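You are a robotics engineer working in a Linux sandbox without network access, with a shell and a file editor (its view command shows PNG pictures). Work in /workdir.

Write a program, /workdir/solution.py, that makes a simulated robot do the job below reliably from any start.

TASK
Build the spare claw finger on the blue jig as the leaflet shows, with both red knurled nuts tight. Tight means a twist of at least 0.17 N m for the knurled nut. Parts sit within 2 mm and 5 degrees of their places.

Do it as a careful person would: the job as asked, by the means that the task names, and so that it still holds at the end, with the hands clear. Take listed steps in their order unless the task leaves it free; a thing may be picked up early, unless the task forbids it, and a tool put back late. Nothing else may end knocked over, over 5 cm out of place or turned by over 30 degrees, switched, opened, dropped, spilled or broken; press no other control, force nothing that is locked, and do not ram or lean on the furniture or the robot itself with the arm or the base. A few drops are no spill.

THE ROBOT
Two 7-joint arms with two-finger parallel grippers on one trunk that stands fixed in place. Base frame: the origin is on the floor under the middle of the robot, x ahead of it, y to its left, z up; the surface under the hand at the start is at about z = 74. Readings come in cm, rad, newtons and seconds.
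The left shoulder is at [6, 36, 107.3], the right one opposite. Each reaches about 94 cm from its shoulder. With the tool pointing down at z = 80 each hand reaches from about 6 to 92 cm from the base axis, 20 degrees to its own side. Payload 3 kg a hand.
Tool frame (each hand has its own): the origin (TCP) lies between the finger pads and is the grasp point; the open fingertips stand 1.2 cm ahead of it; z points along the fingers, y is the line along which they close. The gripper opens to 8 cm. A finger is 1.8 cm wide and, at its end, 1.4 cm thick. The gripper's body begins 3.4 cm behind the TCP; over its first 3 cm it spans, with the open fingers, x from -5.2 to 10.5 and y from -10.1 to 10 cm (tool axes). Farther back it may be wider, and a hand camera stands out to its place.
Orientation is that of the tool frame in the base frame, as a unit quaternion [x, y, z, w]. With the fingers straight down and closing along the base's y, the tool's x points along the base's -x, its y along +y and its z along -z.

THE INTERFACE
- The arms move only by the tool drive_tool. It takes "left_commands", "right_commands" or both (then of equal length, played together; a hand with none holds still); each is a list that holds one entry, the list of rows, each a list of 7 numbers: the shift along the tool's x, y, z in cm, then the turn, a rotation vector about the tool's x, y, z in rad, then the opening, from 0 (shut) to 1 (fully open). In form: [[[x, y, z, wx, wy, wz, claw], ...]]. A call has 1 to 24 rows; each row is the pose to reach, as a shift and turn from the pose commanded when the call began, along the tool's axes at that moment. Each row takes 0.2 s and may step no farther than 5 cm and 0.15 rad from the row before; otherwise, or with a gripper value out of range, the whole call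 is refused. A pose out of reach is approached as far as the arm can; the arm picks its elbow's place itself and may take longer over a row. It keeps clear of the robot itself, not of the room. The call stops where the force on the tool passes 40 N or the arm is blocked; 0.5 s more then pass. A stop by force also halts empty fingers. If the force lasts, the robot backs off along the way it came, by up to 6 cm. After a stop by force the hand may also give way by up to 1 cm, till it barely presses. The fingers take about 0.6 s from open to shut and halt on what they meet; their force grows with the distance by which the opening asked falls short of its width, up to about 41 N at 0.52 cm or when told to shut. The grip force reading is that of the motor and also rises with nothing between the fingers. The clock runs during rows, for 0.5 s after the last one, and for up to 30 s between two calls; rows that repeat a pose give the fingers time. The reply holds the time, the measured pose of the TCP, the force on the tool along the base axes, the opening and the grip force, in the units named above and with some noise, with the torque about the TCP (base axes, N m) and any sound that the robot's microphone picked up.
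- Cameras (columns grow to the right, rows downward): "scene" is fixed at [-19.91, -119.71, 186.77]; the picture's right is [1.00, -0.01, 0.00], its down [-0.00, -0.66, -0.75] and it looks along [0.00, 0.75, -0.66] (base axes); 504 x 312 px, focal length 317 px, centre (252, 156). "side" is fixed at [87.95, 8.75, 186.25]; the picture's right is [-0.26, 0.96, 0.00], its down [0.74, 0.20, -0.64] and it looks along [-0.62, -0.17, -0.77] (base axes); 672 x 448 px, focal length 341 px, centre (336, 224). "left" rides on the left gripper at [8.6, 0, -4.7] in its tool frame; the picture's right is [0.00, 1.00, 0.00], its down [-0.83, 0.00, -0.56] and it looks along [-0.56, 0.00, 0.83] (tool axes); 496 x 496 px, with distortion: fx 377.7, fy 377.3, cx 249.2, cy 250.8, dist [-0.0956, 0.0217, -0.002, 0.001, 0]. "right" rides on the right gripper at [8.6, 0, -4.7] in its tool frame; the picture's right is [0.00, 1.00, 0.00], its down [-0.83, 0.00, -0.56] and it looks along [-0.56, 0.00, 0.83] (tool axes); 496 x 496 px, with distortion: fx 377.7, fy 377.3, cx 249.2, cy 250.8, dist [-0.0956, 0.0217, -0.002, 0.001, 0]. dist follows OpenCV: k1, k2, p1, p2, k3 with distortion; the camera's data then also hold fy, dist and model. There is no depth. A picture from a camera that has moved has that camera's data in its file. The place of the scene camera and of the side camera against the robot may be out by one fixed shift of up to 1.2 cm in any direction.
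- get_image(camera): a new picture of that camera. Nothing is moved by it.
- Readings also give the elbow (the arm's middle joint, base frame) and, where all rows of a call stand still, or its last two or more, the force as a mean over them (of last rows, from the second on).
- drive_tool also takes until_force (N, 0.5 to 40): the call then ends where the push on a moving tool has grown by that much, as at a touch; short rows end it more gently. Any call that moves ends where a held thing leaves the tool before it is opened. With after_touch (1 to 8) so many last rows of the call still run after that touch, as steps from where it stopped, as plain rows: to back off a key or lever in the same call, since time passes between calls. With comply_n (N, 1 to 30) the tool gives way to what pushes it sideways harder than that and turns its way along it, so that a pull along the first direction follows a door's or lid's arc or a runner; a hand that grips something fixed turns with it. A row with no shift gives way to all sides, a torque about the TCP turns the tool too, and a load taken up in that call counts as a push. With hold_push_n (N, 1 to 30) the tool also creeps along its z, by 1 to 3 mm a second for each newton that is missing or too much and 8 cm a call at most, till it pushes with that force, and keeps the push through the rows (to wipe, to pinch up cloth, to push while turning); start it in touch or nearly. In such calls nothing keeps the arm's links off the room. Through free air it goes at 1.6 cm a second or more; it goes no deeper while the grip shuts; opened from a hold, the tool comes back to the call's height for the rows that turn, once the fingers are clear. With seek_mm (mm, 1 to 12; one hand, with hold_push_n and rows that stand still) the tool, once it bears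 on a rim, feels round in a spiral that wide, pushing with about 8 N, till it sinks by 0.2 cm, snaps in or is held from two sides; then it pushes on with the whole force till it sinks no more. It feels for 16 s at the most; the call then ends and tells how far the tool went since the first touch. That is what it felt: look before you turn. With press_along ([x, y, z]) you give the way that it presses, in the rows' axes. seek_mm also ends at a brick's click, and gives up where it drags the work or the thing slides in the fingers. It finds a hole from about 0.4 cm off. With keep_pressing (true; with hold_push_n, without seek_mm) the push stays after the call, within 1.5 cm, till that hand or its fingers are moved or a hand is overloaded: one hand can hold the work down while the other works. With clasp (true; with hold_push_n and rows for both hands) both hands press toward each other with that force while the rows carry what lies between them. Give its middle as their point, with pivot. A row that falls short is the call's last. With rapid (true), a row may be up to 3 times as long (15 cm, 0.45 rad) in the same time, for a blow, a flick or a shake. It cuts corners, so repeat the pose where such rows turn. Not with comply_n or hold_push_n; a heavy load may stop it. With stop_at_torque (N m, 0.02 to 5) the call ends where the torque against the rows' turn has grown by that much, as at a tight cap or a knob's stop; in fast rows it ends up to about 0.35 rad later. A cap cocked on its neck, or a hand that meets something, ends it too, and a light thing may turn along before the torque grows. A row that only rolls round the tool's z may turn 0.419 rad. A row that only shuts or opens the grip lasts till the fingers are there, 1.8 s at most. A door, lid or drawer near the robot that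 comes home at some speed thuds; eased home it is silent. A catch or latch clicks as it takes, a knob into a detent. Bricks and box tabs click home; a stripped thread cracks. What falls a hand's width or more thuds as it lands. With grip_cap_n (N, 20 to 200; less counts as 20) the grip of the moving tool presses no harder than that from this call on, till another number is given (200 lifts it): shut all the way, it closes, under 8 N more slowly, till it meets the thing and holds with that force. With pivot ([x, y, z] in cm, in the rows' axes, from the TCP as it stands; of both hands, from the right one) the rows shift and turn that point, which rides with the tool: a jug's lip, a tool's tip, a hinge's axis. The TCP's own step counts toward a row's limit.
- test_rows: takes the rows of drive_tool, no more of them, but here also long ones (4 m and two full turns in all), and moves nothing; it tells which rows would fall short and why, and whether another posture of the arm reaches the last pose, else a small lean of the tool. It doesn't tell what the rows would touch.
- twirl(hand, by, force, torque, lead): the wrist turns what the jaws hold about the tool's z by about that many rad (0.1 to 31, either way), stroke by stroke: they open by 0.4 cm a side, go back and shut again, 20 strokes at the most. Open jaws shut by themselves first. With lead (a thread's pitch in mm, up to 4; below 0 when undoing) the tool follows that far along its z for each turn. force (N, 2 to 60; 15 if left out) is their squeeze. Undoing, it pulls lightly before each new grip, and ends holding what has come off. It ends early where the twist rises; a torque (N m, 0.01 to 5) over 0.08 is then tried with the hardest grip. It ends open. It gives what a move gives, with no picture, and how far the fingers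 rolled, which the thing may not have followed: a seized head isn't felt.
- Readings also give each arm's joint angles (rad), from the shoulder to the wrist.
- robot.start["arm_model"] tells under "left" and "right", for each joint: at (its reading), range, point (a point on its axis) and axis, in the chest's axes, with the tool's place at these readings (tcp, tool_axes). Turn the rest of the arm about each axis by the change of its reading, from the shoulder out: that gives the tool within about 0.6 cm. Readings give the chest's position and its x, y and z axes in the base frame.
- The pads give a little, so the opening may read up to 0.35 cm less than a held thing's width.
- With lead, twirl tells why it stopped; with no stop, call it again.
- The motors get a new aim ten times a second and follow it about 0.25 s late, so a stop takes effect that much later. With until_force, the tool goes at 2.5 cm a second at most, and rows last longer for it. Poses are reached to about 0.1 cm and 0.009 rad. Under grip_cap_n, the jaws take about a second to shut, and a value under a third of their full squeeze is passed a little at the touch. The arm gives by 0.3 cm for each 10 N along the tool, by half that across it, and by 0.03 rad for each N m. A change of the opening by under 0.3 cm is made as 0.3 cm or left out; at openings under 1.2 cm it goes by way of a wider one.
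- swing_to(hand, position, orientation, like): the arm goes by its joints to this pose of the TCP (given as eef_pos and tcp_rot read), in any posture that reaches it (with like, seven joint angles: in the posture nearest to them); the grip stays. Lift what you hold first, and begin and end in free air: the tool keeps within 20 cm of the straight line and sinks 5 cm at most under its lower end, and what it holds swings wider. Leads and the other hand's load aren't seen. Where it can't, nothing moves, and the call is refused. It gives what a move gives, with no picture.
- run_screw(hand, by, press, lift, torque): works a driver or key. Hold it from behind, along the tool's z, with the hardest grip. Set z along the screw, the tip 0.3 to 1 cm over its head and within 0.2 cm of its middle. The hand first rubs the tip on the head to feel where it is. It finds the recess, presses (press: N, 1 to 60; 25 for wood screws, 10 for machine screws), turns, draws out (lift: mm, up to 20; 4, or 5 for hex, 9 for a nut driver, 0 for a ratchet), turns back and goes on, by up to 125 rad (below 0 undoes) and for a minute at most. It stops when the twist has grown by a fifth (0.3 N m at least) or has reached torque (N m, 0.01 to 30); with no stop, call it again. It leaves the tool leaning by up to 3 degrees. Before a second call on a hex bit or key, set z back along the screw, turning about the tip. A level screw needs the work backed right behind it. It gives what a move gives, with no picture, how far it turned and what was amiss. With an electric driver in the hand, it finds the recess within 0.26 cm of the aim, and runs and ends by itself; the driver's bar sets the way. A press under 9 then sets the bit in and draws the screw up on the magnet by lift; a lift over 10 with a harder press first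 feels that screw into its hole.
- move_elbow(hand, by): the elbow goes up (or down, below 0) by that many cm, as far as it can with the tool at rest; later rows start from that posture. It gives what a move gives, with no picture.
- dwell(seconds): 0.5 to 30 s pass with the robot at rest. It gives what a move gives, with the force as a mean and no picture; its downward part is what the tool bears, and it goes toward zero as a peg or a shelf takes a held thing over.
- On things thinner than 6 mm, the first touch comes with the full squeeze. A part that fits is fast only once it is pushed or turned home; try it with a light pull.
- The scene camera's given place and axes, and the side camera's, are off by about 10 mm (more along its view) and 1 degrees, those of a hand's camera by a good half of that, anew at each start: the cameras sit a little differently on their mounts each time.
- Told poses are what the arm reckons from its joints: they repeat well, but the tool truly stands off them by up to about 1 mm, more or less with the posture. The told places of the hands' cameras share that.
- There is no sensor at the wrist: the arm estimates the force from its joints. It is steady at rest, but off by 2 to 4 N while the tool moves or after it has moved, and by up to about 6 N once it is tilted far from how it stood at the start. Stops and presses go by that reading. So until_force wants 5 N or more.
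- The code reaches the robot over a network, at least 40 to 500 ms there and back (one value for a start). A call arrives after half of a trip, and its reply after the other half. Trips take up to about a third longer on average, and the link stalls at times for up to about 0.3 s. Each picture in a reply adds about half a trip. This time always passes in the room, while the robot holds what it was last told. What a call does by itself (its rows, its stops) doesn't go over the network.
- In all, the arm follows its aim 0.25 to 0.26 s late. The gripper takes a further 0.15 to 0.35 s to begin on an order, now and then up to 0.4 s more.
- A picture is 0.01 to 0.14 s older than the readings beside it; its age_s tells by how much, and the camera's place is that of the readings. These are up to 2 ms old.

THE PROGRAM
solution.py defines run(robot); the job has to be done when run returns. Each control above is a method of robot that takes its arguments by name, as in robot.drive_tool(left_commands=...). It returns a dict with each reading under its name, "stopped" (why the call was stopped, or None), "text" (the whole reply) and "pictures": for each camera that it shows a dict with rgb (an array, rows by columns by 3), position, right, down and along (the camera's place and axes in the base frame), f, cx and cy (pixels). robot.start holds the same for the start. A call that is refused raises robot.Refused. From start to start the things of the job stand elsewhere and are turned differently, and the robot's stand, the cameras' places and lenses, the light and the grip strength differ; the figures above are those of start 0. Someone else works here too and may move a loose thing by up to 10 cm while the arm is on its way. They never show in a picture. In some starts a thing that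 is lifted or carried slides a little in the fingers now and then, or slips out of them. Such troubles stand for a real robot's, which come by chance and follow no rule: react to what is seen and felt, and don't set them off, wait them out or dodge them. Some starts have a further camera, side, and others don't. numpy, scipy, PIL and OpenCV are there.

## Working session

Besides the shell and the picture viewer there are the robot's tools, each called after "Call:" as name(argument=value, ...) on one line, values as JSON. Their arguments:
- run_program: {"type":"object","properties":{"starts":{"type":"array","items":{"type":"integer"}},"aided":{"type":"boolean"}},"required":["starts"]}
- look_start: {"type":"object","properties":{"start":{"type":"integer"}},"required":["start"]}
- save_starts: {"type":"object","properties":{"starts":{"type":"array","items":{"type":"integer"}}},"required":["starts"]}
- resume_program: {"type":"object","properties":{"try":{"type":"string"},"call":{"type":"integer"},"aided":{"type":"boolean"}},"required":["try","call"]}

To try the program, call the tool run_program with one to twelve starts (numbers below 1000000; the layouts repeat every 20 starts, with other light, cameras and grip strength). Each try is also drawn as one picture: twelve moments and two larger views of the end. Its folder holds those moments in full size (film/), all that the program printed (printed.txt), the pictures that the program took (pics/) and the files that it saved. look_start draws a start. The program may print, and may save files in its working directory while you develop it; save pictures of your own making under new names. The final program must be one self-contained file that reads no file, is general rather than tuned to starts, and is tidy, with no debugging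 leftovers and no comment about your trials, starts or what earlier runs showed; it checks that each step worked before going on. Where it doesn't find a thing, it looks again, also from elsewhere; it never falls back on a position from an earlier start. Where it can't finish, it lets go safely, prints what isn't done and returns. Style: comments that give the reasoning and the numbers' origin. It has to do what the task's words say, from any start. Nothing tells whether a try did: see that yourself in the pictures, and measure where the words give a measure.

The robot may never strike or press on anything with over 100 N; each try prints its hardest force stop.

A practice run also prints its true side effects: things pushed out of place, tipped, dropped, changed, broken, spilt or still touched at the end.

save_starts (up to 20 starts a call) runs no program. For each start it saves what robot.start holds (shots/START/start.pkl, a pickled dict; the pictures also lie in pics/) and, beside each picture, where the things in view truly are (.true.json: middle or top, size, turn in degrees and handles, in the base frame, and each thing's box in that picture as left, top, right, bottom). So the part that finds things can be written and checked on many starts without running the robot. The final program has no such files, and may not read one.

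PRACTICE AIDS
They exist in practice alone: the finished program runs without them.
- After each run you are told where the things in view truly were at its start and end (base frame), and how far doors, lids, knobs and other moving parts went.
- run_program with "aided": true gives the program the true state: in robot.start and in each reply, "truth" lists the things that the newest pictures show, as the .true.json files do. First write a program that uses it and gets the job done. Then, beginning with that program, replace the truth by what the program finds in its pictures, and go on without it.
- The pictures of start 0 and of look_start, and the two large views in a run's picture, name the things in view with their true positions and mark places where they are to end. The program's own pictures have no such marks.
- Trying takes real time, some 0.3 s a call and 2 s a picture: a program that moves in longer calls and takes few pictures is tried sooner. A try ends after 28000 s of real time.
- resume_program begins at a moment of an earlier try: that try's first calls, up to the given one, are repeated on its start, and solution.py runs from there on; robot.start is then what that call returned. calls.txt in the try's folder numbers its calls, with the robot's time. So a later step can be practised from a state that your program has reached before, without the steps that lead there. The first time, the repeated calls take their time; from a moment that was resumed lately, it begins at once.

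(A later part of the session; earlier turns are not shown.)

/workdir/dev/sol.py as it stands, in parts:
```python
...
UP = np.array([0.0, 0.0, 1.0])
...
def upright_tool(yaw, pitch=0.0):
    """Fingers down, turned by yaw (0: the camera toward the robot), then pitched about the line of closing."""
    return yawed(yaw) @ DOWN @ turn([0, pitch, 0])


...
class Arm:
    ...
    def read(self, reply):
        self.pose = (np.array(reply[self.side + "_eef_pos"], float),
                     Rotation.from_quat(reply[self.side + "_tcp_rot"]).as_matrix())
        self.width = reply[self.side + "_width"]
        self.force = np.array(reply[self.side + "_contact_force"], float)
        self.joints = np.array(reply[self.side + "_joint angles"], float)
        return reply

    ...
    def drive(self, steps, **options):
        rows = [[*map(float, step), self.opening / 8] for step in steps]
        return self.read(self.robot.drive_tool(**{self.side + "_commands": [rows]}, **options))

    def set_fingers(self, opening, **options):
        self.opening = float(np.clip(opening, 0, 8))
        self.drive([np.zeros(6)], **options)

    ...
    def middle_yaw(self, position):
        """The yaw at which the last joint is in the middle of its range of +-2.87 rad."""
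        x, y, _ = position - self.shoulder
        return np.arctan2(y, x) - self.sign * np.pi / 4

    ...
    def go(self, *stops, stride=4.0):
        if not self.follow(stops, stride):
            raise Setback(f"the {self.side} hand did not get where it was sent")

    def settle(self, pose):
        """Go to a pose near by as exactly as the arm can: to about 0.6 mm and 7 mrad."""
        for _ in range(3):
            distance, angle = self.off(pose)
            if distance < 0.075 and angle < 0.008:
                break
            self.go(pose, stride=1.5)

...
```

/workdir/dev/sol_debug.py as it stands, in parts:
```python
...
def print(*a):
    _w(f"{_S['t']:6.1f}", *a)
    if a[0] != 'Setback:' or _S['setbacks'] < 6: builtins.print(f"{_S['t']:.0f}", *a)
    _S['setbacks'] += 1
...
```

```bash
cd /workdir; cat dev/sol.py > solution.py; cat >> solution.py <<'E'

def trace_log(*a, **k): pass
def run(robot):
    np.set_printoptions(suppress=True, precision=2, linewidth=200)
    robot.start = dict(robot.dwell(seconds=0.5), arm_model={'left': {'range': 0}, 'right': {'range': 0}})
    arm = Arm(robot, 'right'); arm.opening = 3.3
    at = np.array([54.2, -0.56, 80.78])
    def home(d=1, z=0):
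        p = at + UP * z, upright_tool(arm.middle_yaw(at) + d)
        arm.go(p); arm.settle(p)
    home()
    for cap in (None, 200, 60, 32, 20, 200):
        arm.set_fingers(3.3); arm.opening = 0
        r = arm.drive([np.zeros(6)] * 4, **({'grip_cap_n': cap} if cap else {})); f = r['right_finger_force']
        r = arm.read(robot.dwell(seconds=2)); print('cap', cap, f, r['right_finger_force'], arm.width)
    print(r['text'])
    arm.set_fingers(3.3)
    home(1, 4)
    for side in ('left', 'right'):
        a = Arm(robot, side); a.opening = 0
        r = a.drive([np.zeros(6)] * 10); print(side, r[side + '_finger_force'], a.width)
E
```

```text
(no output)
```

Call:
resume_program(try="024_start38", call=349)

```text
start 38: the program ran to its end; ended at 693 s after 25 calls; force stops 0; side effects: none; picture: runs/026_start38/film.png
truly, at the start (base frame, cm): finger plate middle [48.7, 34.7, 76.3], turned -101.0 degrees; black spacer middle [54.6, -25.7, 76.1], turned -73.0 degrees; hex bolt middle [53.8, -8.3, 77.1], turned 139.0 degrees; finger plate middle [57.0, 33.1, 76.3], turned -101.0 degrees; black spacer middle [66.2, -24.4, 75.0], turned -14.0 degrees; pivot bushing middle [60.7, -9.0, 75.4], turned 78.0 degrees; grip roller middle [50.6, -17.2, 76.7], turned -91.0 degrees; knurled nut middle [49.1, -5.2, 74.7], turned -87.0 degrees; knurled nut middle [52.5, -22.1, 75.8], turned -30.0 degrees; bolt board middle [50.6, -17.2, 75.1], turned -91.0 degrees; plate board middle [52.9, 33.4, 75.0], turned -101.0 degrees; claw finger leaflet middle [76.3, 7.8, 87.3], turned -91.0 degrees; team t-shirt middle [78.5, 45.8, 76.6], its own corners (two of the hem, then the upper outer ends) [[84.0, 48.1, 74.6], [81.4, 43.5, 74.2], [77.6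, 49.2, 74.1], [78.6, 31.2, 74.7]], the middle of its top edge [74.5, 42.0, 74.2], 20% lying open; finger jig middle [53.5, 7.0, 75.2], turned -90.0 degrees; towel middle [81.2, -26.3, 76.4], its own corners [[86.3, -27.1, 74.1], [89.2, -19.0, 76.4], [85.7, -19.7, 76.6], [70.8, -32.6, 74.1]], 22% lying open
truly, at the end (base frame, cm): finger plate middle [53.0, 7.4, 79.0], turned -91.0 degrees; black spacer middle [54.3, -0.6, 77.8], turned 3.0 degrees; hex bolt middle [54.5, 12.7, 78.0], turned 150.0 degrees; finger plate middle [53.0, 7.4, 76.6], turned -90.0 degrees; black spacer middle [54.5, 12.7, 77.8], turned -131.0 degrees; pivot bushing middle [51.8, 15.5, 77.8], turned -80.0 degrees; grip roller middle [51.9, 0.1, 77.8], turned -96.0 degrees; knurled nut middle [49.1, -5.2, 74.7], turned -87.0 degrees; knurled nut middle [54.3, -0.6, 80.0], turned -33.0 degrees; finger jig middle [53.5, 7.0, 75.2], turned -90.0 degrees; bolt board middle [50.6, -17.2, 75.1], turned -91.0 degrees; claw finger leaflet middle [76.3, 7.8, 87.3], turned -91.0 degrees; folded team t-shirt middle [48.9, 62.7, 77.1], turned -89.0 degrees; plate board middle [52.9, 33.4, 75.0], turned -101.0 degrees; folded team t-shirt middle [49.8, 63.2, 75.0], turned -91.0 degrees; towel middle [81.2, -26.3, 76.4], its own corners [[86.3, -27.1, 74.1], [89.2, -19.0, 76.4], [85.7, -19.7, 76.6], [70.8, -32.6, 74.1]], 22% lying open
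cap None 24.5 24.8 2.23
cap 200 25.2 24.9 2.23
cap 60 25.2 24.5 2.23
cap 32 25.3 24.7 2.23
cap 20 20.0 19.1 2.23
cap 200 25.5 25.1 2.23
t: 683.7
left_eef_pos: [42.01, 47.0, 97.83]
left_tcp_rot: [0.707, 0.707, -0.001, 0.003]
left_contact_force: [-1.6, 1.0, -0.3]
left_mean force: [-1.64, 0.95, -0.32]
left_moment: [-0.12, 0.35, 0.28]
left_width: 7.96
left_finger_force: 0.1
left_joint angles: [0.024, -0.407, -0.339, 2.735, -0.176, 0.801, -1.735]
left_elbow: [0.7, 38.89, 139.41]
right_eef_pos: [54.22, -0.53, 80.78]
right_tcp_rot: [0.935, -0.355, -0.001, 0.001]
right_contact_force: [-0.6, 0.1, 1.2]
right_mean force: [-0.69, 0.21, 1.29]
right_moment: [0.14, 0.07, 0.09]
right_width: 2.23
right_finger_force: 25.1
right_joint angles: [-1.714, -0.796, 2.325, 1.965, 0.846, 0.771, -2.313]
right_elbow: [15.68, -10.59, 125.4]
chest position: [-0.01, -0.01, 107.29]
chest axes: [[1.0, 0.0, 0.0], [0.0, 1.0, 0.0], [0.0, 0.0, 1.0]]
left 19.0 0.0
right 18.5 0.0
```

```bash
cd /workdir; ls; ls src dev; wc -l src/*; cat dev/build.sh
```

```text
dev
dump.py
mont.py
pics
runs
shots
solution.py
src
src_023
start0
dev:
a.png
acc.pkl
base0.py
base1.py
big.pkl
bigba.py
bigba2.py
bolts_held.pkl
build.sh
cal.pkl
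col.py
collect1.py
crops.py
data.py
dbg.py
debug_tail.py
grey.py
maps.py
meas.py
meas2.py
mont.py
o1
o2
obs.pkl
shape.py
sol.py
sol_debug.py
sol_old.py
t1.py
t2.py
t3.py
t4.py
t5.py
t6.py
tb1.py
tb2.py
tb3.py
tb4.py
tb5.py
tcal.py
tfit.py
tgrip.py
tlog.py
tmc.py
tplate.py
truth.py
tsurvey.py
tsurvey2.py
vis0.py
zoomk.py

src:
a_head.py
b_view.py
c_maps.py
d_jig.py
e_parts.py
f_scene.py
g_arm.py
h_grip.py
i_job.py
   97 src/a_head.py
   77 src/b_view.py
  126 src/c_maps.py
  203 src/d_jig.py
  197 src/e_parts.py
  140 src/f_scene.py
  235 src/g_arm.py
  100 src/h_grip.py
  691 src/i_job.py
 1866 total
#!/bin/bash
# build.sh [d [RESUME [LIMIT]]]
cat /workdir/src/[a-z]_*.py > /workdir/dev/sol.py
cat /workdir/dev/sol.py /workdir/dev/debug_tail.py > /workdir/dev/sol_debug.py
if [ "$1" = d ]; then
  cp /workdir/dev/sol_debug.py /workdir/solution.py
  [ -n "$2" ] && [ "$2" != - ] && sed -i "s#^RESUME = None#RESUME = '/workdir/runs/$2.pkl'#" /workdir/solution.py
  [ -n "$3" ] && sed -i "s#^LIMIT = .*#LIMIT = $3#" /workdir/solution.py
fi
if [ "$1" = f ]; then grep -v "^ *trace_\(log\|round\)(" /workdir/dev/sol.py > /workdir/solution.py; fi
exit 0
```

```bash
cd /workdir; cat src/i_job*
```

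```text
# ---------------------------------------------------------------------------
# The job
# ---------------------------------------------------------------------------
# The leaflet's steps: each part with its place over the jig's frame (a plate: its upper face).
STEPS = ([("bolt", (*socket, 4.0)) for socket in SOCKETS] + [("plate", (0, 0, 2.8))]
         + [("spacer", (*socket, 3.8)) for socket in SOCKETS]
         + [("roller", (*ROLLER_POST, 3.8)), ("bushing", (*BUSHING_POST, 3.8)), ("plate", (0, 0, 5.2))]
         + [("nut", (*socket, 5.95)) for socket in SOCKETS])
BOLT_TIP = 6.0
SQUEEZE = 32  # N; under a cap the jaws close gently
SEATED = 0.15  # sockets are 0.4 deep, 0.1 of it chamfer, and pins 0.35 long: what has missed its hole stops higher
NUT_TRAVEL = 0.63  # from its first touch on the tip to the plate
STROKE = 4.5  # of the wrist, which has 5.7 rad
PROOF = 0.25  # N m: the 0.17 asked for, and a reserve for the noise of the reading
PATIENCE = 20  # rounds without a further step done
RAILS_TOP = TABLE + 2.1
PLATE_GRIP = np.array([1.26, -0.6, -0.05])  # on the plate's bar, near its centre of mass
# Where the small parts and the plates lie, from the jig.
PARTS_AREA, PLATES_AREA = np.array([-2.0, -26, 0]), np.array([-3.0, 27, 0])


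class Job:
    def __init__(self, robot):
        self.robot = robot
        self.left, self.right = Arm(robot, "left"), Arm(robot, "right")
        self.jig = self.board = None
        self.clutter = Clutter()
        self.loose, self.plates = [], []  # where parts were seen last
        self.stale = True  # whether the loose parts have to be searched for anew
        self.searches = 0  # how many searches in a row were in vain
        self.decoys = []  # finds that a close look did not bear out
        self.bad_grips = []  # tool poses at which a grip has failed
        self.rests = []  # where plates lay on their rails
        self.unsure = set()  # steps whose part is in its place, but has yet to be seen there
        self.done, self.tight = set(), set()  # finished steps; those whose nut has withstood the twist
        self.doubt = False  # whether something may have happened to what is built

    # -- what is where ------------------------------------------------------
    def seat(self, step, arm=None):
        """The pose that a step's part is to have, as that arm reckons it."""
        return placed(self.jig, STEPS[step][1]) + (arm.bias if arm else 0), self.jig[1]

    def built(self):
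        return [(STEPS[step][0], self.seat(step)) for step in sorted(self.done | self.unsure)]

    def scene(self, without=None, small_parts=True):
        """The heights of all that is known, but for one loose part."""
        if self.jig is None:
            return None
        scene = Scene(self.jig, self.board, self.clutter.heights)
        for part in self.built() + self.loose + [("plate", pose) for pose in self.plates]:
            kind, pose = part
            if kind == "plate":
                scene.add(placed(pose, lifted(PLATE, 0)), convex=False)
            elif small_parts and part is not without:
                for hull in part_hulls(kind):
                    scene.add(placed(pose, hull))
        return scene

    def ground(self):
        """The heights of what a loose part may rest on."""
        return self.scene(small_parts=False)

    def park(self, arm):
        middle = self.jig[0][1] if self.jig else 0
        goal = np.array([42, middle + arm.sign * 40, TABLE + 24]), upright_tool(-arm.sign * np.pi / 2)
        route = arm.off(goal)[0] > 3 and arm.route(goal, self.scene())
        if route:
            arm.go(*route)
        elif route is None:
            # Without a straight way the arm has to swing there, and on a swing it may sink by 5 cm.
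            arm.follow([arm.aloft(arm.pose, CRUISE + 9)])
        if arm.pose[0][2] > CRUISE + 6 and (route is None or abs(arm.joints - NEUTRAL).max() > 1):
            arm.swing(goal)
        if arm.off(goal)[0] > 3:
            raise Setback(f"the {arm.side} hand cannot get away")

    def use(self, arm):
        """Get the other arm out of this one's way."""
        self.park(self.left if arm is self.right else self.right)
        return arm

    def views_from(self, arm, poses):
        """A picture from each of the poses that the arm can get to."""
        views, scene = [], self.scene()
        arm.opening = 8.0
        for pose in poses:
            route = arm.route(pose, scene)
            if route:
                arm.go(*route)
                views.append(arm.look())
        return views

    def find_the_jig(self):
        arm = self.use(self.left)
        for y in (5, 30, -15):
            for view in self.views_from(arm, [viewpoint((58, y, TABLE), 0, 42, -0.15)]):
                jig = find_jig(view, np.array([58, y, TABLE]), 30, np.radians(np.arange(0, 360, 3)))
                if jig:
                    self.jig = jig
                    self.clutter.note([view], jig)
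                    return
        raise Setback("the jig is not to be seen")

    def calibrate(self, arm):
        """Measure the camera's mount and the jig from four sides, at different leans and distances."""
        self.use(arm)
        aims = ((0, 0, 25, (0, 0)), (50, 0, 22, (0, 0)), (-70, 0.35, 24, (0, 3)), (-130, 0, 22, (0, -3)))
        views = self.views_from(arm, [viewpoint(self.jig[0] + (*aside, 1), arm.sign * np.radians(yaw), distance, pitch)
                                      for yaw, pitch, distance, aside in aims])
        found = calibrate(views, self.jig)
        if found is None:
            raise Setback("the jig's edges could not be measured")
        arm.mount, jig = found
        if arm is self.right:
            self.left.bias = self.jig[0] - jig[0]
        self.jig, arm.bias = jig, np.zeros(3)
        for view in views:
            view.pose = nudged(view.told, arm.mount)
        self.clutter.note(views, jig)

    def follow_jig(self, arm, views):
        """The jig lies loose, so a push may slide it. A shift within the error of measuring counts by a third."""
        before = self.jig[0] + arm.bias, self.jig[1]
        now = track_jig(views, before, covered=len(self.done) > 1)
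        if now is None:
            return
        step = np.r_[local(before, now[0]), turn_vector(before[1].T @ now[1])]
        slid = np.linalg.norm(placed(now, lifted(SOCKETS, 0)) - placed(before, lifted(SOCKETS, 0)), axis=1).max() > 0.13
        trace_log("jig", step[:2], np.degrees(step[5]), slid)
        self.jig = nudged(self.jig, step * (1 if slid else 0.3))

    def lost(self, why):
        """The setback that a part is not where it was thought to be."""
        self.stale, self.plates = True, []
        return Setback(why)

    def survey(self, kind):
        """Look for all small parts that are still to be built in: round their board first, then further.

        After a search in vain, the next looks from other sides and takes fainter finds.
        """
        arm, self.loose = self.use(self.right), []
        posts = [("post", (placed(self.jig, (*post, 1.8)), None)) for post in (*SOCKETS, ROLLER_POST, BUSHING_POST)]
        wanted = Counter(name for name, _ in STEPS if name != "plate") - Counter(name for name, _ in self.built())
        aims = [(np.radians(yaw + (0, 28, -25)[self.searches % 3]), distance, pitch)
                for yaw, distance, pitch in ((110, 31, -0.1), (50, 34, 0.45), (0, 32, 0.1), (-55, 32, 0.1))]
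        for area in (PARTS_AREA, (-7, -3, 0), PARTS_AREA + (-8, -10, 0), PARTS_AREA + (6, -6, 0), (-5, 18, 0)):
            middle = self.jig[0] + area
            views = self.views_from(arm, [viewpoint(middle, *aim) for aim in aims])
            if len(views) < 2:
                continue
            if area is PARTS_AREA:
                self.clutter.note(views, self.jig)
                self.board = find_board(views, middle) or self.board
            found = find_parts(views, wanted, middle, 22, self.ground(),
                               self.built() + self.loose + self.decoys + posts, min(0.06 * self.searches, 0.15))
            self.loose, wanted = self.loose + found, wanted - Counter(name for name, _ in found)
            trace_log("survey", *(f"{name} {pose[0]}" for name, pose in found), dict(wanted), views=views)
            if not wanted:
                break
        if not any(name == kind for name, _ in self.loose):
            self.searches, self.decoys = self.searches + 1, []
            raise Setback(f"no {kind} is to be seen")
        self.stale = False

    def close_views(self, centre, count=3):
        """Pictures of a spot from about 17 cm, slanting by 45 degrees and from different sides."""
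        arm, scene = self.right, self.scene()
        arm.opening = 8.0
        # Near its shoulder the arm reaches only with the wrist leaning outward.
        outward = (centre - arm.shoulder) * (1, 1, 0)
        lean = turn(np.cross(UP, unit(outward)) * np.clip((31 - np.linalg.norm(outward)) / 20, 0, 0.4))

        def spot(yaw):
            axes = lean @ upright_tool(yaw)
            return arm.aloft((centre + 3.3 * axes[:, 0], axes))

        def allowed(pose):
            return arm.allows(pose) and scene.room(placed(pose, arm.points()), 0.6) > 0.3

        now = arm.angles(arm.pose)[5]
        fans = [np.radians(last - 80 * np.arange(count)) for last in range(180, 20, -30)]
        fan = max(fans, key=lambda yaws: sum(allowed(spot(yaw)) for yaw in yaws))
        views = self.views_from(arm, filter(allowed, map(spot, fan if abs(fan[0] - now) < abs(fan[-1] - now) else fan[::-1])))
        if not views:
            raise self.lost("the hand cannot get near enough to look")
        return views

    def locate(self, kind):
        """A loose part of this kind as it lies now, with its close views."""
        self.use(self.right)
        if self.stale or not any(name == kind for name, _ in self.loose):
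            self.survey(kind)
        # What lies on or before the jig comes first; else what stands highest, as it would be in the way.
        part = max((part for part in self.loose if part[0] == kind),
                   key=lambda part: part[1][0][2] + 10 * (abs(part[1][0][1] - self.jig[0][1]) < 10))
        views = self.close_views(part[1][0])
        self.loose = [other for other in self.loose if other is not part]
        if self.board:
            share, board = fit_board(views, self.board, (5, 2))
            self.board = board if share > 0.35 else self.board
        score, pose = refine_part(kind, views, part[1][0], self.ground())
        trace_log("locate", kind, score, pose, views=views)
        if score < ENOUGH[kind]:
            self.decoys.append(part)
            raise self.lost(f"the {kind} is not where it was seen")
        self.loose.append((kind, pose))
        self.searches = 0
        return self.loose[-1], views

    def seen_in_place(self, step, arm):
        """The pose of a step's part by two close pictures, or None if it is not at or over its place."""
        kind = STEPS[step][0]
        if kind == "plate":
            views = self.views_from(arm, [viewpoint(self.seat(step)[0], arm.sign * np.radians(yaw), 21) for yaw in (-90, -20)])
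        else:
            views = self.close_views(self.seat(step)[0], 2)
        self.follow_jig(arm, views)
        seat = self.seat(step, arm)
        if kind == "plate":
            score, pose = fit_plate(views, seat, reaches=(16, 8, 4, 2))
        else:
            patches = [Patch(view, kind, seat[0], 2.6, None, 40) for view in views]
            score, pose = fit_outline(patches, seat, [0.1, 0.1, 0.2, 0.05, 0.05, 0.01], [0.2, 0.1, 0.05, 0, 0, 0])
        trace_log("sits", kind, score, pose[0] - seat[0], np.degrees(np.arccos(min(1, pose[1][2, 2]))), views=views, seat=seat)
        return pose if score > 0.42 else None

    # -- taking and holding -------------------------------------------------
    def close_on(self, arm, kind, pose, width):
        """Shut the fingers on a part that has this pose and is this wide between them."""
        opening = arm.opening
        arm.set_fingers(0, grip_cap_n=SQUEEZE)
        arm.held_width, arm.refusals = width, 0
        if not arm.holds():
            width = arm.width
            arm.set_fingers(opening)
            raise self.lost(f"the fingers shut to {width:.2f} cm, which is not the {kind}'s width")
        arm.kind, arm.held = kind, (local(arm.pose, pose[0]), arm.pose[1].T @ pose[1])
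        if kind != "plate":
            # The pads have pushed the part to their middle and squared it.
            axis = arm.held[1][:, 2]
            square = turn(np.cross(axis, unit(axis * ((0, 1, 0) if abs(axis[1]) > 0.7 else (1, 0, 1)))))
            arm.held = arm.held[0] * (1, 0, 1), square @ arm.held[1]

    def check_hold(self, arm):
        if not arm.holds():
            raise self.lost(f"the {arm.kind} has slipped in the {arm.side} hand")

    def pick(self, part, views):
        """Take a loose part with the right hand. Returns what is to be done with it."""
        arm, (kind, pose) = self.right, part
        scene, ground = self.scene(), self.ground()
        untried = (grip for grip in grips(arm, kind, pose, self.scene(without=part)) if not any(
            np.linalg.norm(grip.tool[0] - at) < 0.4 and np.sum(grip.tool[1] * axes) > 2.9 for at, axes in self.bad_grips))
        for _, grip in zip(range(25), untried):
            arm.opening = grip.opening
            route = arm.route(backed(grip.tool, 3.5), scene, grip.tool)
            if route:
                break
        else:
            self.bad_grips = []
            raise self.lost(f"the fingers cannot get at the {kind}")
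        trace_log("grip", grip.then, grip.opening, grip.tool)
        arm.go(*route)
        # A last look shows whether the part is still there, and is the most exact one.
        patches = [Patch(view, kind, pose[0], 2.6, ground, 40) for view in views + [arm.look()]]
        rise, swing = (1e-3, 1e-4) if pose[1][2, 2] > 0.999 else (0.2, 0.1)
        _, now = fit_outline(patches, pose, [0.2, 0.2, rise, swing, swing, 0.2], [0] * 4)
        trace_log("last look", agreement(patches[-1:], now), now[0] - pose[0])
        if agreement(patches[-1:], now) < 0.7 * ENOUGH[kind]:
            raise self.lost(f"the {kind} has been moved")
        self.bad_grips.append(grip.tool)
        tool = grip.tool[0] + (now[0] - pose[0]) * (1, 1, 0), grip.tool[1]
        arm.settle(backed(tool, 3.0))
        short = arm.feel(tool, 0.25)
        if short > 0.35:
            raise self.lost(f"the fingers met something {short:.1f} cm before the {kind}")
        if np.linalg.norm((arm.pose[0] - tool[0])[:2]) > 0.1:
            arm.settle((np.r_[tool[0][:2], arm.pose[0][2]], tool[1]))
        trace_log("at grip", short, arm.pose[0] - tool[0])
        if grip.top @ now[1][:, 2] < 0:
            now = now[0], now[1] @ DOWN
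        self.close_on(arm, kind, now, grip.width)
        self.bad_grips, self.loose = [], [other for other in self.loose if other is not part]
< truncated lines 288-389 >
... fro.
        Aiming 0.25 below the touch gives a push of about 8 N, as the arm gives 0.3 cm for 10 N.
        """
        def touch():
            arm.feel(raised(tool, -0.35))
            self.check_hold(arm)
            trace_log("touch", arm.pose[0] - tool[0], arm.force)
            return arm.pose[0][2] - tool[0][2]

        arm.go(raised(tool, free + 0.6), stride=1.5)
        arm.settle(raised(tool, free + 0.4))
        high = touch()
        for _ in range(3):
            if high < SEATED:
                break
            spiral = [(tool[0] + (radius * np.cos(0.9 * row), radius * np.sin(0.9 * row), high - 0.25),
                       yawed(twist * np.sin(row * np.pi / 9)) @ tool[1])
                      for row, radius in enumerate(np.linspace(0.03, search, 19))]
            arm.drive(arm.steps(spiral + [raised(tool, high - by) for by in (0.3, 0.35, 0.35, 0, 0)]))
            high, before = touch(), high
            # A clear drop shows that it has gone in, even if it has slid a little in the fingers.
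            if high > before - 0.15 or high < 2 * SEATED:
                return high < SEATED or (high < before - 0.15)
        return high < SEATED

    def insert(self, step):
        """Put the part in the right hand in its place."""
        arm, scene, (kind, place) = self.right, self.scene(), STEPS[step]

        def tool_at(yaw):
            seat = self.seat(step)[0] + UP * (NUT_TRAVEL - 0.05) * (kind == "nut")
            tool = tool_for(arm.held, seat, yaw)
            if kind == "bolt":
                # The corners of the socket's hexagon lie along the jig's x.
                corner = self.jig[1].T @ tool[1] @ arm.held[1][:, 0]
                tool = tool_for(arm.held, seat, yaw - wrapped(np.arctan2(corner[1], corner[0]), np.pi / 3))
            return tool

        # With the camera on the far side, the jig and the plain table are behind the part in the picture.
        # A nut starts with the wrist wound up for its first turn.
        yaws = np.radians([180, 150, 120, 90, 0, 30, -30, 60])
        for yaw in [arm.middle_yaw(self.seat(step)[0]) + STROKE / 2] if kind == "nut" else yaws:
            tool = tool_at(yaw)
            clear = scene.room(placed(tool, hand_points(arm.width + 0.9, arm.width)), 0.2) > 0
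            route = (clear or kind in ("spacer", "nut")) and arm.route(arm.aloft(tool), scene, tool)
            if route:
                break
        else:
            raise Setback(f"the {kind} cannot be built in as it is held")
        for search in (0.13, 0.22, 0.3):
            arm.go(*route)
            self.follow_jig(arm, [self.inspect(arm)])
            free = BOLT_TIP - place[2] + 1.0 if kind == "spacer" else 0.45
            if self.lower(arm, tool_at(yaw), free, search, 1.3 * search if kind == "bolt" else 0):
                break
            route = [arm.aloft(arm.pose)]
        else:
            raise Setback(f"the {kind} does not go in")
        self.unsure.add(step)
        if kind == "nut":
            # Lifting it from now on would lift the whole work. A first turn under a push starts the thread.
            arm.kind = None
            arm.roll(STROKE, hold_push_n=TOUCH)
            self.tighten(step, NUT_TRAVEL - PITCH * STROKE / (2 * np.pi))
        else:
            arm.let_go(0.9)
        arm.go(raised(arm.pose, 3.5), stride=0.7)

    def nut_grip(self, step, high):
        """The tool pose for turning a nut that is so high over its seat: deep on the knurl."""
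        seat = self.seat(step)[0]
        return seat + UP * (0.78 + max(0, high)), upright_tool(self.right.middle_yaw(seat) + 1)

    def tighten(self, step, high):
        """Run the nut that the fingers are round down its thread and pull it tight. Ends with open fingers.

        It counts as tight when, gripped anew, it withstands the twist a second time.
        """
        arm, met = self.right, False
        arm.set_fingers(WIDTH["nut"] + 0.9, grip_cap_n=200)
        for _ in range(8):
            arm.go(self.nut_grip(step, high))
            arm.settle(self.nut_grip(step, high))
            before, (rolled, met) = met, arm.twirl(3 if met else np.clip(2 * np.pi * high / PITCH + 4, 4, 15), PROOF)
            if before and met and rolled < 1.5:
                return self.tight.add(step)
            high -= PITCH * rolled / (2 * np.pi)
        raise Setback("the nut does not get tight")

    def build_part(self, step):
        """One round for a small part: it is built in, or brought into a state from which it can be."""
        then = self.pick(*self.locate(STEPS[step][0]))
        if then == BUILD:
            self.insert(step)
        elif then == PASS:
            self.hand_over()
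            self.put_down(self.left)
        else:
            self.put_down(self.right)

    # -- the plates ---------------------------------------------------------
    def plates_round(self, area):
        """The plates near a place that are not built in."""
        middle = self.jig[0] + area
        views = self.views_from(self.use(self.left), [viewpoint(middle, np.radians(yaw), 32, pitch)
                                                      for yaw, pitch in ((0, 0.2), (-90, 0.4))])
        self.clutter.note(views, self.jig)
        return [pose for pose in find_plates(views, middle, 22)
                if all(np.linalg.norm(pose[0] - seat[0]) > 0.35 for _, seat in self.built())]

    def take_plate(self, pose):
        """Take the plate that was seen at this pose by its bar, as deep as the room under it allows."""
        arm, views = self.use(self.left), []
        self.plates = [other for other in self.plates if other is not pose]
        scene, arm.opening = self.scene(), WIDTH["plate"] + 1.8

        def tool_over(plate, yaw):
            tool = placed(plate, PLATE_GRIP), plate[1] @ upright_tool(yaw)
            return raised(tool, max(0, 0.08 - scene.room(placed(tool, hand_points(arm.opening)[len(BODY):]), 0.2)))

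        yaw = next((yaw for yaw in (-np.pi / 2, np.pi / 2) if arm.allows(tool_over(pose, yaw))), -np.pi / 2)
        for above in (13, 4.5):
            arm.travel(raised(tool_over(pose, yaw), above), scene)
            views.append(arm.look())
            share, pose = fit_plate(views, pose, reaches=(20, 10, 4, 2))
            pose = levelled(views, pose)
            trace_log("plate", share, pose, views=views)
            if min(share, fit_plate(views[-1:], pose, reaches=(2,))[0]) < 0.4:
                self.plates = []
                raise Setback("the plate has been moved")
        tool = tool_over(pose, yaw)
        arm.settle(raised(tool, 2.0))
        short = arm.feel(tool, 0.25)
        trace_log("at grip", short, arm.pose[0] - tool[0])
        if short > 0.9:
            self.plates = []
            raise Setback("the fingers met something beside the plate")
        self.close_on(arm, "plate", pose, WIDTH["plate"])
        arm.go(raised(arm.pose, 1.5), stride=0.5)
        return pose

    def carrying_plate_at(self, pose):
        """The pose of the left tool at which its plate has this pose."""
        axes = pose[1] @ self.left.held[1].T
        return pose[0] - axes @ self.left.held[0], axes

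    def put_plate_down(self, arm):
        """Lay the held plate back on its rails."""
        free = [rest for rest in self.rests if all(np.linalg.norm(rest[0] - pose[0]) > 3 for pose in self.plates)]
        rest = free[-1] if free else (placed(self.jig, (-12, 0, PLATE_THICK)), self.jig[1])
        arm.travel(arm.aloft(self.carrying_plate_at(rest)), self.scene())
        self.inspect(arm)
        arm.go(raised(self.carrying_plate_at(rest), 1.2), stride=2)
        arm.feel(raised(self.carrying_plate_at(rest), -0.4))
        self.plates.append((placed(arm.pose, arm.held[0]), arm.pose[1] @ arm.held[1]))
        arm.let_go(1.2)
        arm.go(raised(arm.pose, 3), stride=1)

    def build_plate(self, step):
        """One round for a plate."""
        arm = self.left
        for area in (PLATES_AREA, (-5, 8, 0), PLATES_AREA + (-6, 12, 0)):
            self.plates = self.plates or self.plates_round(area)
        if not self.plates:
            raise Setback("no plate is to be seen")
        pose = self.take_plate(self.plates[-1])
        if abs(pose[0][2] - RAILS_TOP - PLATE_THICK) < 0.3 and pose[1][2, 2] > 0.999:
            self.rests.append(pose)
        scene = self.scene()
        for search in (0.13, 0.22, 0.3):
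            # Before the jig the plain table is behind the plate in the picture.
            seat = self.seat(step, arm)
            arm.travel(arm.aloft(self.carrying_plate_at((placed(seat, (-10, 0, 0)), seat[1]))), scene)
            self.inspect(arm)
            if placed(arm.held, PLATE_GRIP * (1, 1, 0))[2] > 0.6:
                # It hangs by the fingertips; from the rails it can be gripped deeper.
                return self.put_plate_down(arm)
            arm.travel(arm.aloft(self.carrying_plate_at(seat)), scene)
            if self.lower(arm, self.carrying_plate_at(seat), BOLT_TIP + PLATE_THICK - STEPS[step][1][2], search, 0.008):
                break
        else:
            raise Setback("the plate does not go over the bolts")
        self.unsure.add(step)
        arm.let_go(1.2)
        arm.go(raised(arm.pose, 3), stride=1)

    # -- the whole ----------------------------------------------------------
    def confirm(self, step):
        """Count a step as done if its part is seen to sit; else get ready to do it again.

        The limits are the job's 2 mm and 5 degrees, less where the pictures allow it, more where they do not.
        """
        kind = STEPS[step][0]
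        arm = self.use(self.left if kind == "plate" else self.right)
        pose, seat = self.seen_in_place(step, arm), self.seat(step, arm)
        high = pose[0][2] - seat[0][2] if pose else np.inf
        square = (pose and np.linalg.norm((pose[0] - seat[0])[:2]) < 0.3
                  and pose[1][2, 2] > np.cos(np.radians(2.5 if kind == "plate" else 8)))
        if square and -0.35 < high < (0.1 if kind == "nut" else 0.17) and (kind != "nut" or step in self.tight):
            self.unsure.remove(step)
            self.done.add(step)
        elif square and kind == "nut" and high < NUT_TRAVEL + 0.2:
            arm.opening = WIDTH["nut"] + 0.9
            arm.travel(raised(self.nut_grip(step, high), 2.5), self.scene())
            if arm.feel(self.nut_grip(step, high), 0.25) > 0.4:
                raise Setback("the fingers do not get round the nut")
            self.tighten(step, high)
            arm.go(raised(arm.pose, 3.5), stride=0.7)
        else:
            self.unsure.remove(step)
            self.tight.discard(step)
            self.doubt = True
            if pose is None:
                raise self.lost(f"the {kind} is not in its place")
            if kind == "plate":
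                self.take_plate(pose)
            else:
                self.loose.append((kind, pose))
            raise Setback(f"the {kind} does not sit well")

    def audit(self):
        """After a mishap: find the jig anew, clear a stray plate away, and look again at what stands free."""
        arm = self.use(self.left)
        views = self.views_from(arm, [viewpoint(self.jig[0], np.radians(yaw), 30, 0.2) for yaw in (-90, 0)])
        for view in views if track_jig(views, self.jig, True) is None else ():
            self.jig = find_jig(view, self.jig[0], 20, turn_vector(self.jig[1])[2] + np.radians(np.arange(-40, 40))) or self.jig
        self.follow_jig(arm, views)
        trace_log("audit", views=views)
        for pose in find_plates(views, self.jig[0], 22):
            if (np.linalg.norm(pose[0] - self.jig[0]) < 17
                    and all(np.linalg.norm(pose[0] - seat[0]) > 0.5 for kind, seat in self.built() if kind == "plate")):
                self.take_plate(pose)
                return self.put_plate_down(arm)
        covered = max((step for step in self.done if STEPS[step][0] == "plate"), default=-1)
        free = {step for step in self.done if step > covered}
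        self.done, self.unsure, self.doubt = self.done - free, self.unsure | free, False

    def recover(self, stuck):
        """Lift both hands clear, ease the arms' postures where needed, and set down what the hands still hold."""
        for arm in (self.left, self.right):
            if arm.kind:
                arm.read(self.robot.dwell(seconds=0.5))
                arm.held_width = arm.width
                if arm.width < 0.15 or arm.refusals > 2:
                    # What has been lost may have fallen on the work.
                    self.doubt, self.stale, self.plates = True, True, []
                    if arm.width >= 0.15:
                        # It cannot be carried to its spot, so it is set down where it is.
                        arm.feel(raised(arm.pose, TABLE - arm.pose[0][2]), 0.4)
                    arm.let_go()
            elif arm.opening == 0:
                arm.let_go()
            if arm.off(arm.aloft(arm.pose))[0] > 0.1:
                arm.follow([arm.aloft(arm.pose)], stride=1)
        for arm in (self.left, self.right):
            arm.refusals += 1
            if arm.cramped() or stuck:
                self.park(arm)
        for arm in (self.left, self.right):
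            if arm.kind:
                self.use(arm)
                (self.put_plate_down if arm.kind == "plate" else self.put_down)(arm)

    def advance(self):
        """Do the next thing that is needed."""
        if self.jig is None:
            self.find_the_jig()
        elif self.right.bias is None:
            self.calibrate(self.left if self.left.bias is None else self.right)
        elif self.doubt:
            self.audit()
        elif self.unsure:
            for step in sorted(self.unsure):
                self.confirm(step)
        else:
            step = min(set(range(len(STEPS))) - self.done)
            (self.build_plate if STEPS[step][0] == "plate" else self.build_part)(step)

    def attempt(self, action, stuck):
        """Whether an action went through, begun with empty hands in free air."""
        try:
            self.recover(stuck)
            action()
            return True
        except (Setback, self.robot.Refused) as why:
            print("Setback:", why)
            return False

    def run(self):
        most = idle = failures = 0
        while len(self.done) < len(STEPS) and idle < PATIENCE:
            trace_round(self)
            failures = 0 if self.attempt(self.advance, failures > 1) else failures + 1
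            most, idle = (len(self.done), 0) if len(self.done) > most else (most, idle + 1)
        for _ in range(5):
            if self.attempt(lambda: self.park(self.left), False) and self.attempt(lambda: self.park(self.right), False):
                break
        missing = [kind for step, (kind, _) in enumerate(STEPS) if step not in self.done]
        print("Not done: " + ", ".join(missing) if missing else "The finger is built and both nuts are tight.")


def run(robot):
    Job(robot).run()
```

```bash
cd /workdir; sed -n 286,392p src/i_job.py
```

```text
        self.close_on(arm, kind, now, grip.width)
        self.bad_grips, self.loose = [], [other for other in self.loose if other is not part]
        arm.go(raised(arm.pose, 1.5), stride=0.5)
        return grip.then

    def inspect(self, arm):
        """See whether the held part has slid or swung in the fingers.

        One picture tells little about the distance from the camera. So the pose
        known at the grip is given up only for a clearly better fit.
        """
        self.check_hold(arm)
        view = arm.look()
        pose = placed(view.tool, arm.held[0]), view.tool[1] @ arm.held[1]
        if arm.kind == "plate":
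            score, now = fit_plate([view], pose, (0.2, 0.4, 0.1, 0.03, 0.01, 0.02), (30, 15, 8, 4, 2))
        elif arm.kind == "bolt":
            ways = np.array([view.tool[1][:, 1], pose[1][:, 2], UP])
            score, now = fit_bolt_edges([view], pose, lattice(np.linspace(-0.15, 0.15, 13), np.linspace(-0.9, 0.9, 61), 0) @ ways)
            slide = local(pose, now[0])[2] - 0.05  # its rounded edges make it look that much shorter
            now = pose[0] + pose[1][:, 2] * slide * (abs(slide) > 0.13), now[1]
            trace_log("slide", slide)
        else:
            patches, blurs = [Patch(view, arm.kind, pose[0], 2.9, None, 60)], [0.15, 0.08, 0.04, 0, 0, 0]
            fits = [fit_outline(patches, pose, spread, blurs, view.tool[1]) for spread in (
                [1e-5] * 6, [1e-5, 1e-5, 0.2, 1e-5, 1e-5, 1e-5], [0.05, 1e-5, 0.2, 1e-5, 0.1, 1e-5])]
            score, now = max(((score - 0.03 * rank, pose) for rank, (score, pose) in enumerate(fits)), key=lambda fit: fit[0])
        held = local(view.tool, now[0]), view.tool[1].T @ now[1]
        trace_log("inspect", arm.kind, score, arm.held[0], held[0] - arm.held[0], np.degrees(turn_vector(held[1] @ arm.held[1].T)), view=view, held=arm.held)
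        if score > 0.4:
            arm.held = held
        return view

    def put_down(self, arm):
        """Set the held part on a free spot before the jig: upright if the hand can lean that far, else flat."""
        kind, scene = arm.kind, self.scene()
        scene.add(placed(self.jig, lifted(box(-25, 15, 13, 45), 2.6)))  # the plates' board
        spots = self.jig[0] + lattice([-12, -15], [-2, 2, -6, 5], [0])
        spot = min(spots, key=lambda spot: [round(float(scene.at(spot, margin)), 1) for margin in (3.5, 5.5)])

        def lowered(yaw, lean):
            tool = tool_for(arm.held, spot, yaw, lean)
            return raised(tool, TABLE - placed(tool, arm.points())[:, 2].min())

        def sound(tool):
            """The fingers have room to open, and the part is at most 3 mm over the table."""
            return (scene.room(placed(raised(tool, 0.2), hand_points(arm.width + 1.2, arm.width)), 0.35) > 0.1
                    and placed(tool, placed(arm.held, corners_of(kind)))[:, 2].min() < TABLE + 0.3)

        leans = [*np.radians(np.arange(0, MAY_LEAN[kind] + 1, 5)), np.pi / 2, abs(pitch_of(arm.held))]
        for lean, yaw in product(leans, -arm.sign * np.radians([180, 135, 90, 45, 0])):
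            tool = lowered(yaw, lean)
            route = sound(tool) and arm.route(arm.aloft(tool), scene, tool)
            if route:
                arm.go(*route)
                self.inspect(arm)
                tool = lowered(yaw, lean)
                break
        else:
            tool = lowered(-arm.sign * np.pi / 2, abs(pitch_of(arm.held)))
            arm.travel(arm.aloft(tool), scene)
        arm.go(raised(tool, 1.0), stride=2)
        arm.feel(raised(tool, -0.5), 0.1)
        trace_log("put down", np.degrees([lean, yaw]), arm.pose[0] - tool[0])
        self.loose.append((kind, (placed(arm.pose, arm.held[0]), arm.pose[1] @ arm.held[1])))
        arm.let_go(1.2)
        arm.go(backed(arm.pose, 3), stride=1)

    def hand_over(self):
        """Pass the part to the left hand, which takes it by its top."""
        giver, taker, kind, scene = self.right, self.left, self.right.kind, self.scene()
        # Both hands lean alike. On a nut the fingers cross, since its knurl has room for no two pads in line.
        lean = max(pitch_of(giver.held) % (2 * np.pi), np.pi / 2) / 2
        giver.travel(giver.aloft((np.array([44, self.jig[0][1] - 4, TABLE]), turn([lean, 0, 0]) @ upright_tool(np.pi / 2)),
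                                 CRUISE + 1), scene)
        self.inspect(giver)
        centre = placed(giver.pose, giver.held[0]) + taker.bias
        top = giver.pose[1] @ giver.held[1][:, 2]
        axes = turn([np.arctan2(-top[1], top[2]), 0, 0]) @ upright_tool(0 if kind == "nut" else -np.pi / 2)
        # The taker's fingertips stay 3 mm from the giver's pads.
        reach = 0.95 if kind == "nut" else 1.2 + 0.9 + 0.3 + giver.held[0][0]
        taking = centre - axes[:, 2] * reach, axes
        taker.opening = WIDTH[kind] + 1.6
        taker.travel(backed(taking, 8), scene)
        taker.go(backed(taking, 2.5), stride=1.5)
        taker.settle(backed(taking, 2.5))
        short = taker.feel(taking, 0.2)
        trace_log("hand over", short, reach, np.degrees(lean), top)
        try:
            if short > 0.4:
                raise Setback("the hands met while passing")
            self.close_on(taker, kind, (centre, giver.pose[1] @ giver.held[1]), WIDTH[kind])
        except Setback:
            taker.go(backed(taker.pose, 8), stride=2)
            raise
        giver.let_go(1.6)
        giver.go(backed(giver.pose, 7), stride=1.5)
        self.park(giver)

    # -- building in --------------------------------------------------------
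    def lower(self, arm, tool, free, search, twist):
        """Bring the held part down to the pose `tool`; it may meet something from `free` above that on.

        Where it stops too high, it is rubbed round in a spiral of radius `search`, twisting to and fro.
        Aiming 0.25 below the touch gives a push of about 8 N, as the arm gives 0.3 cm for 10 N.
        """
        def touch():
```

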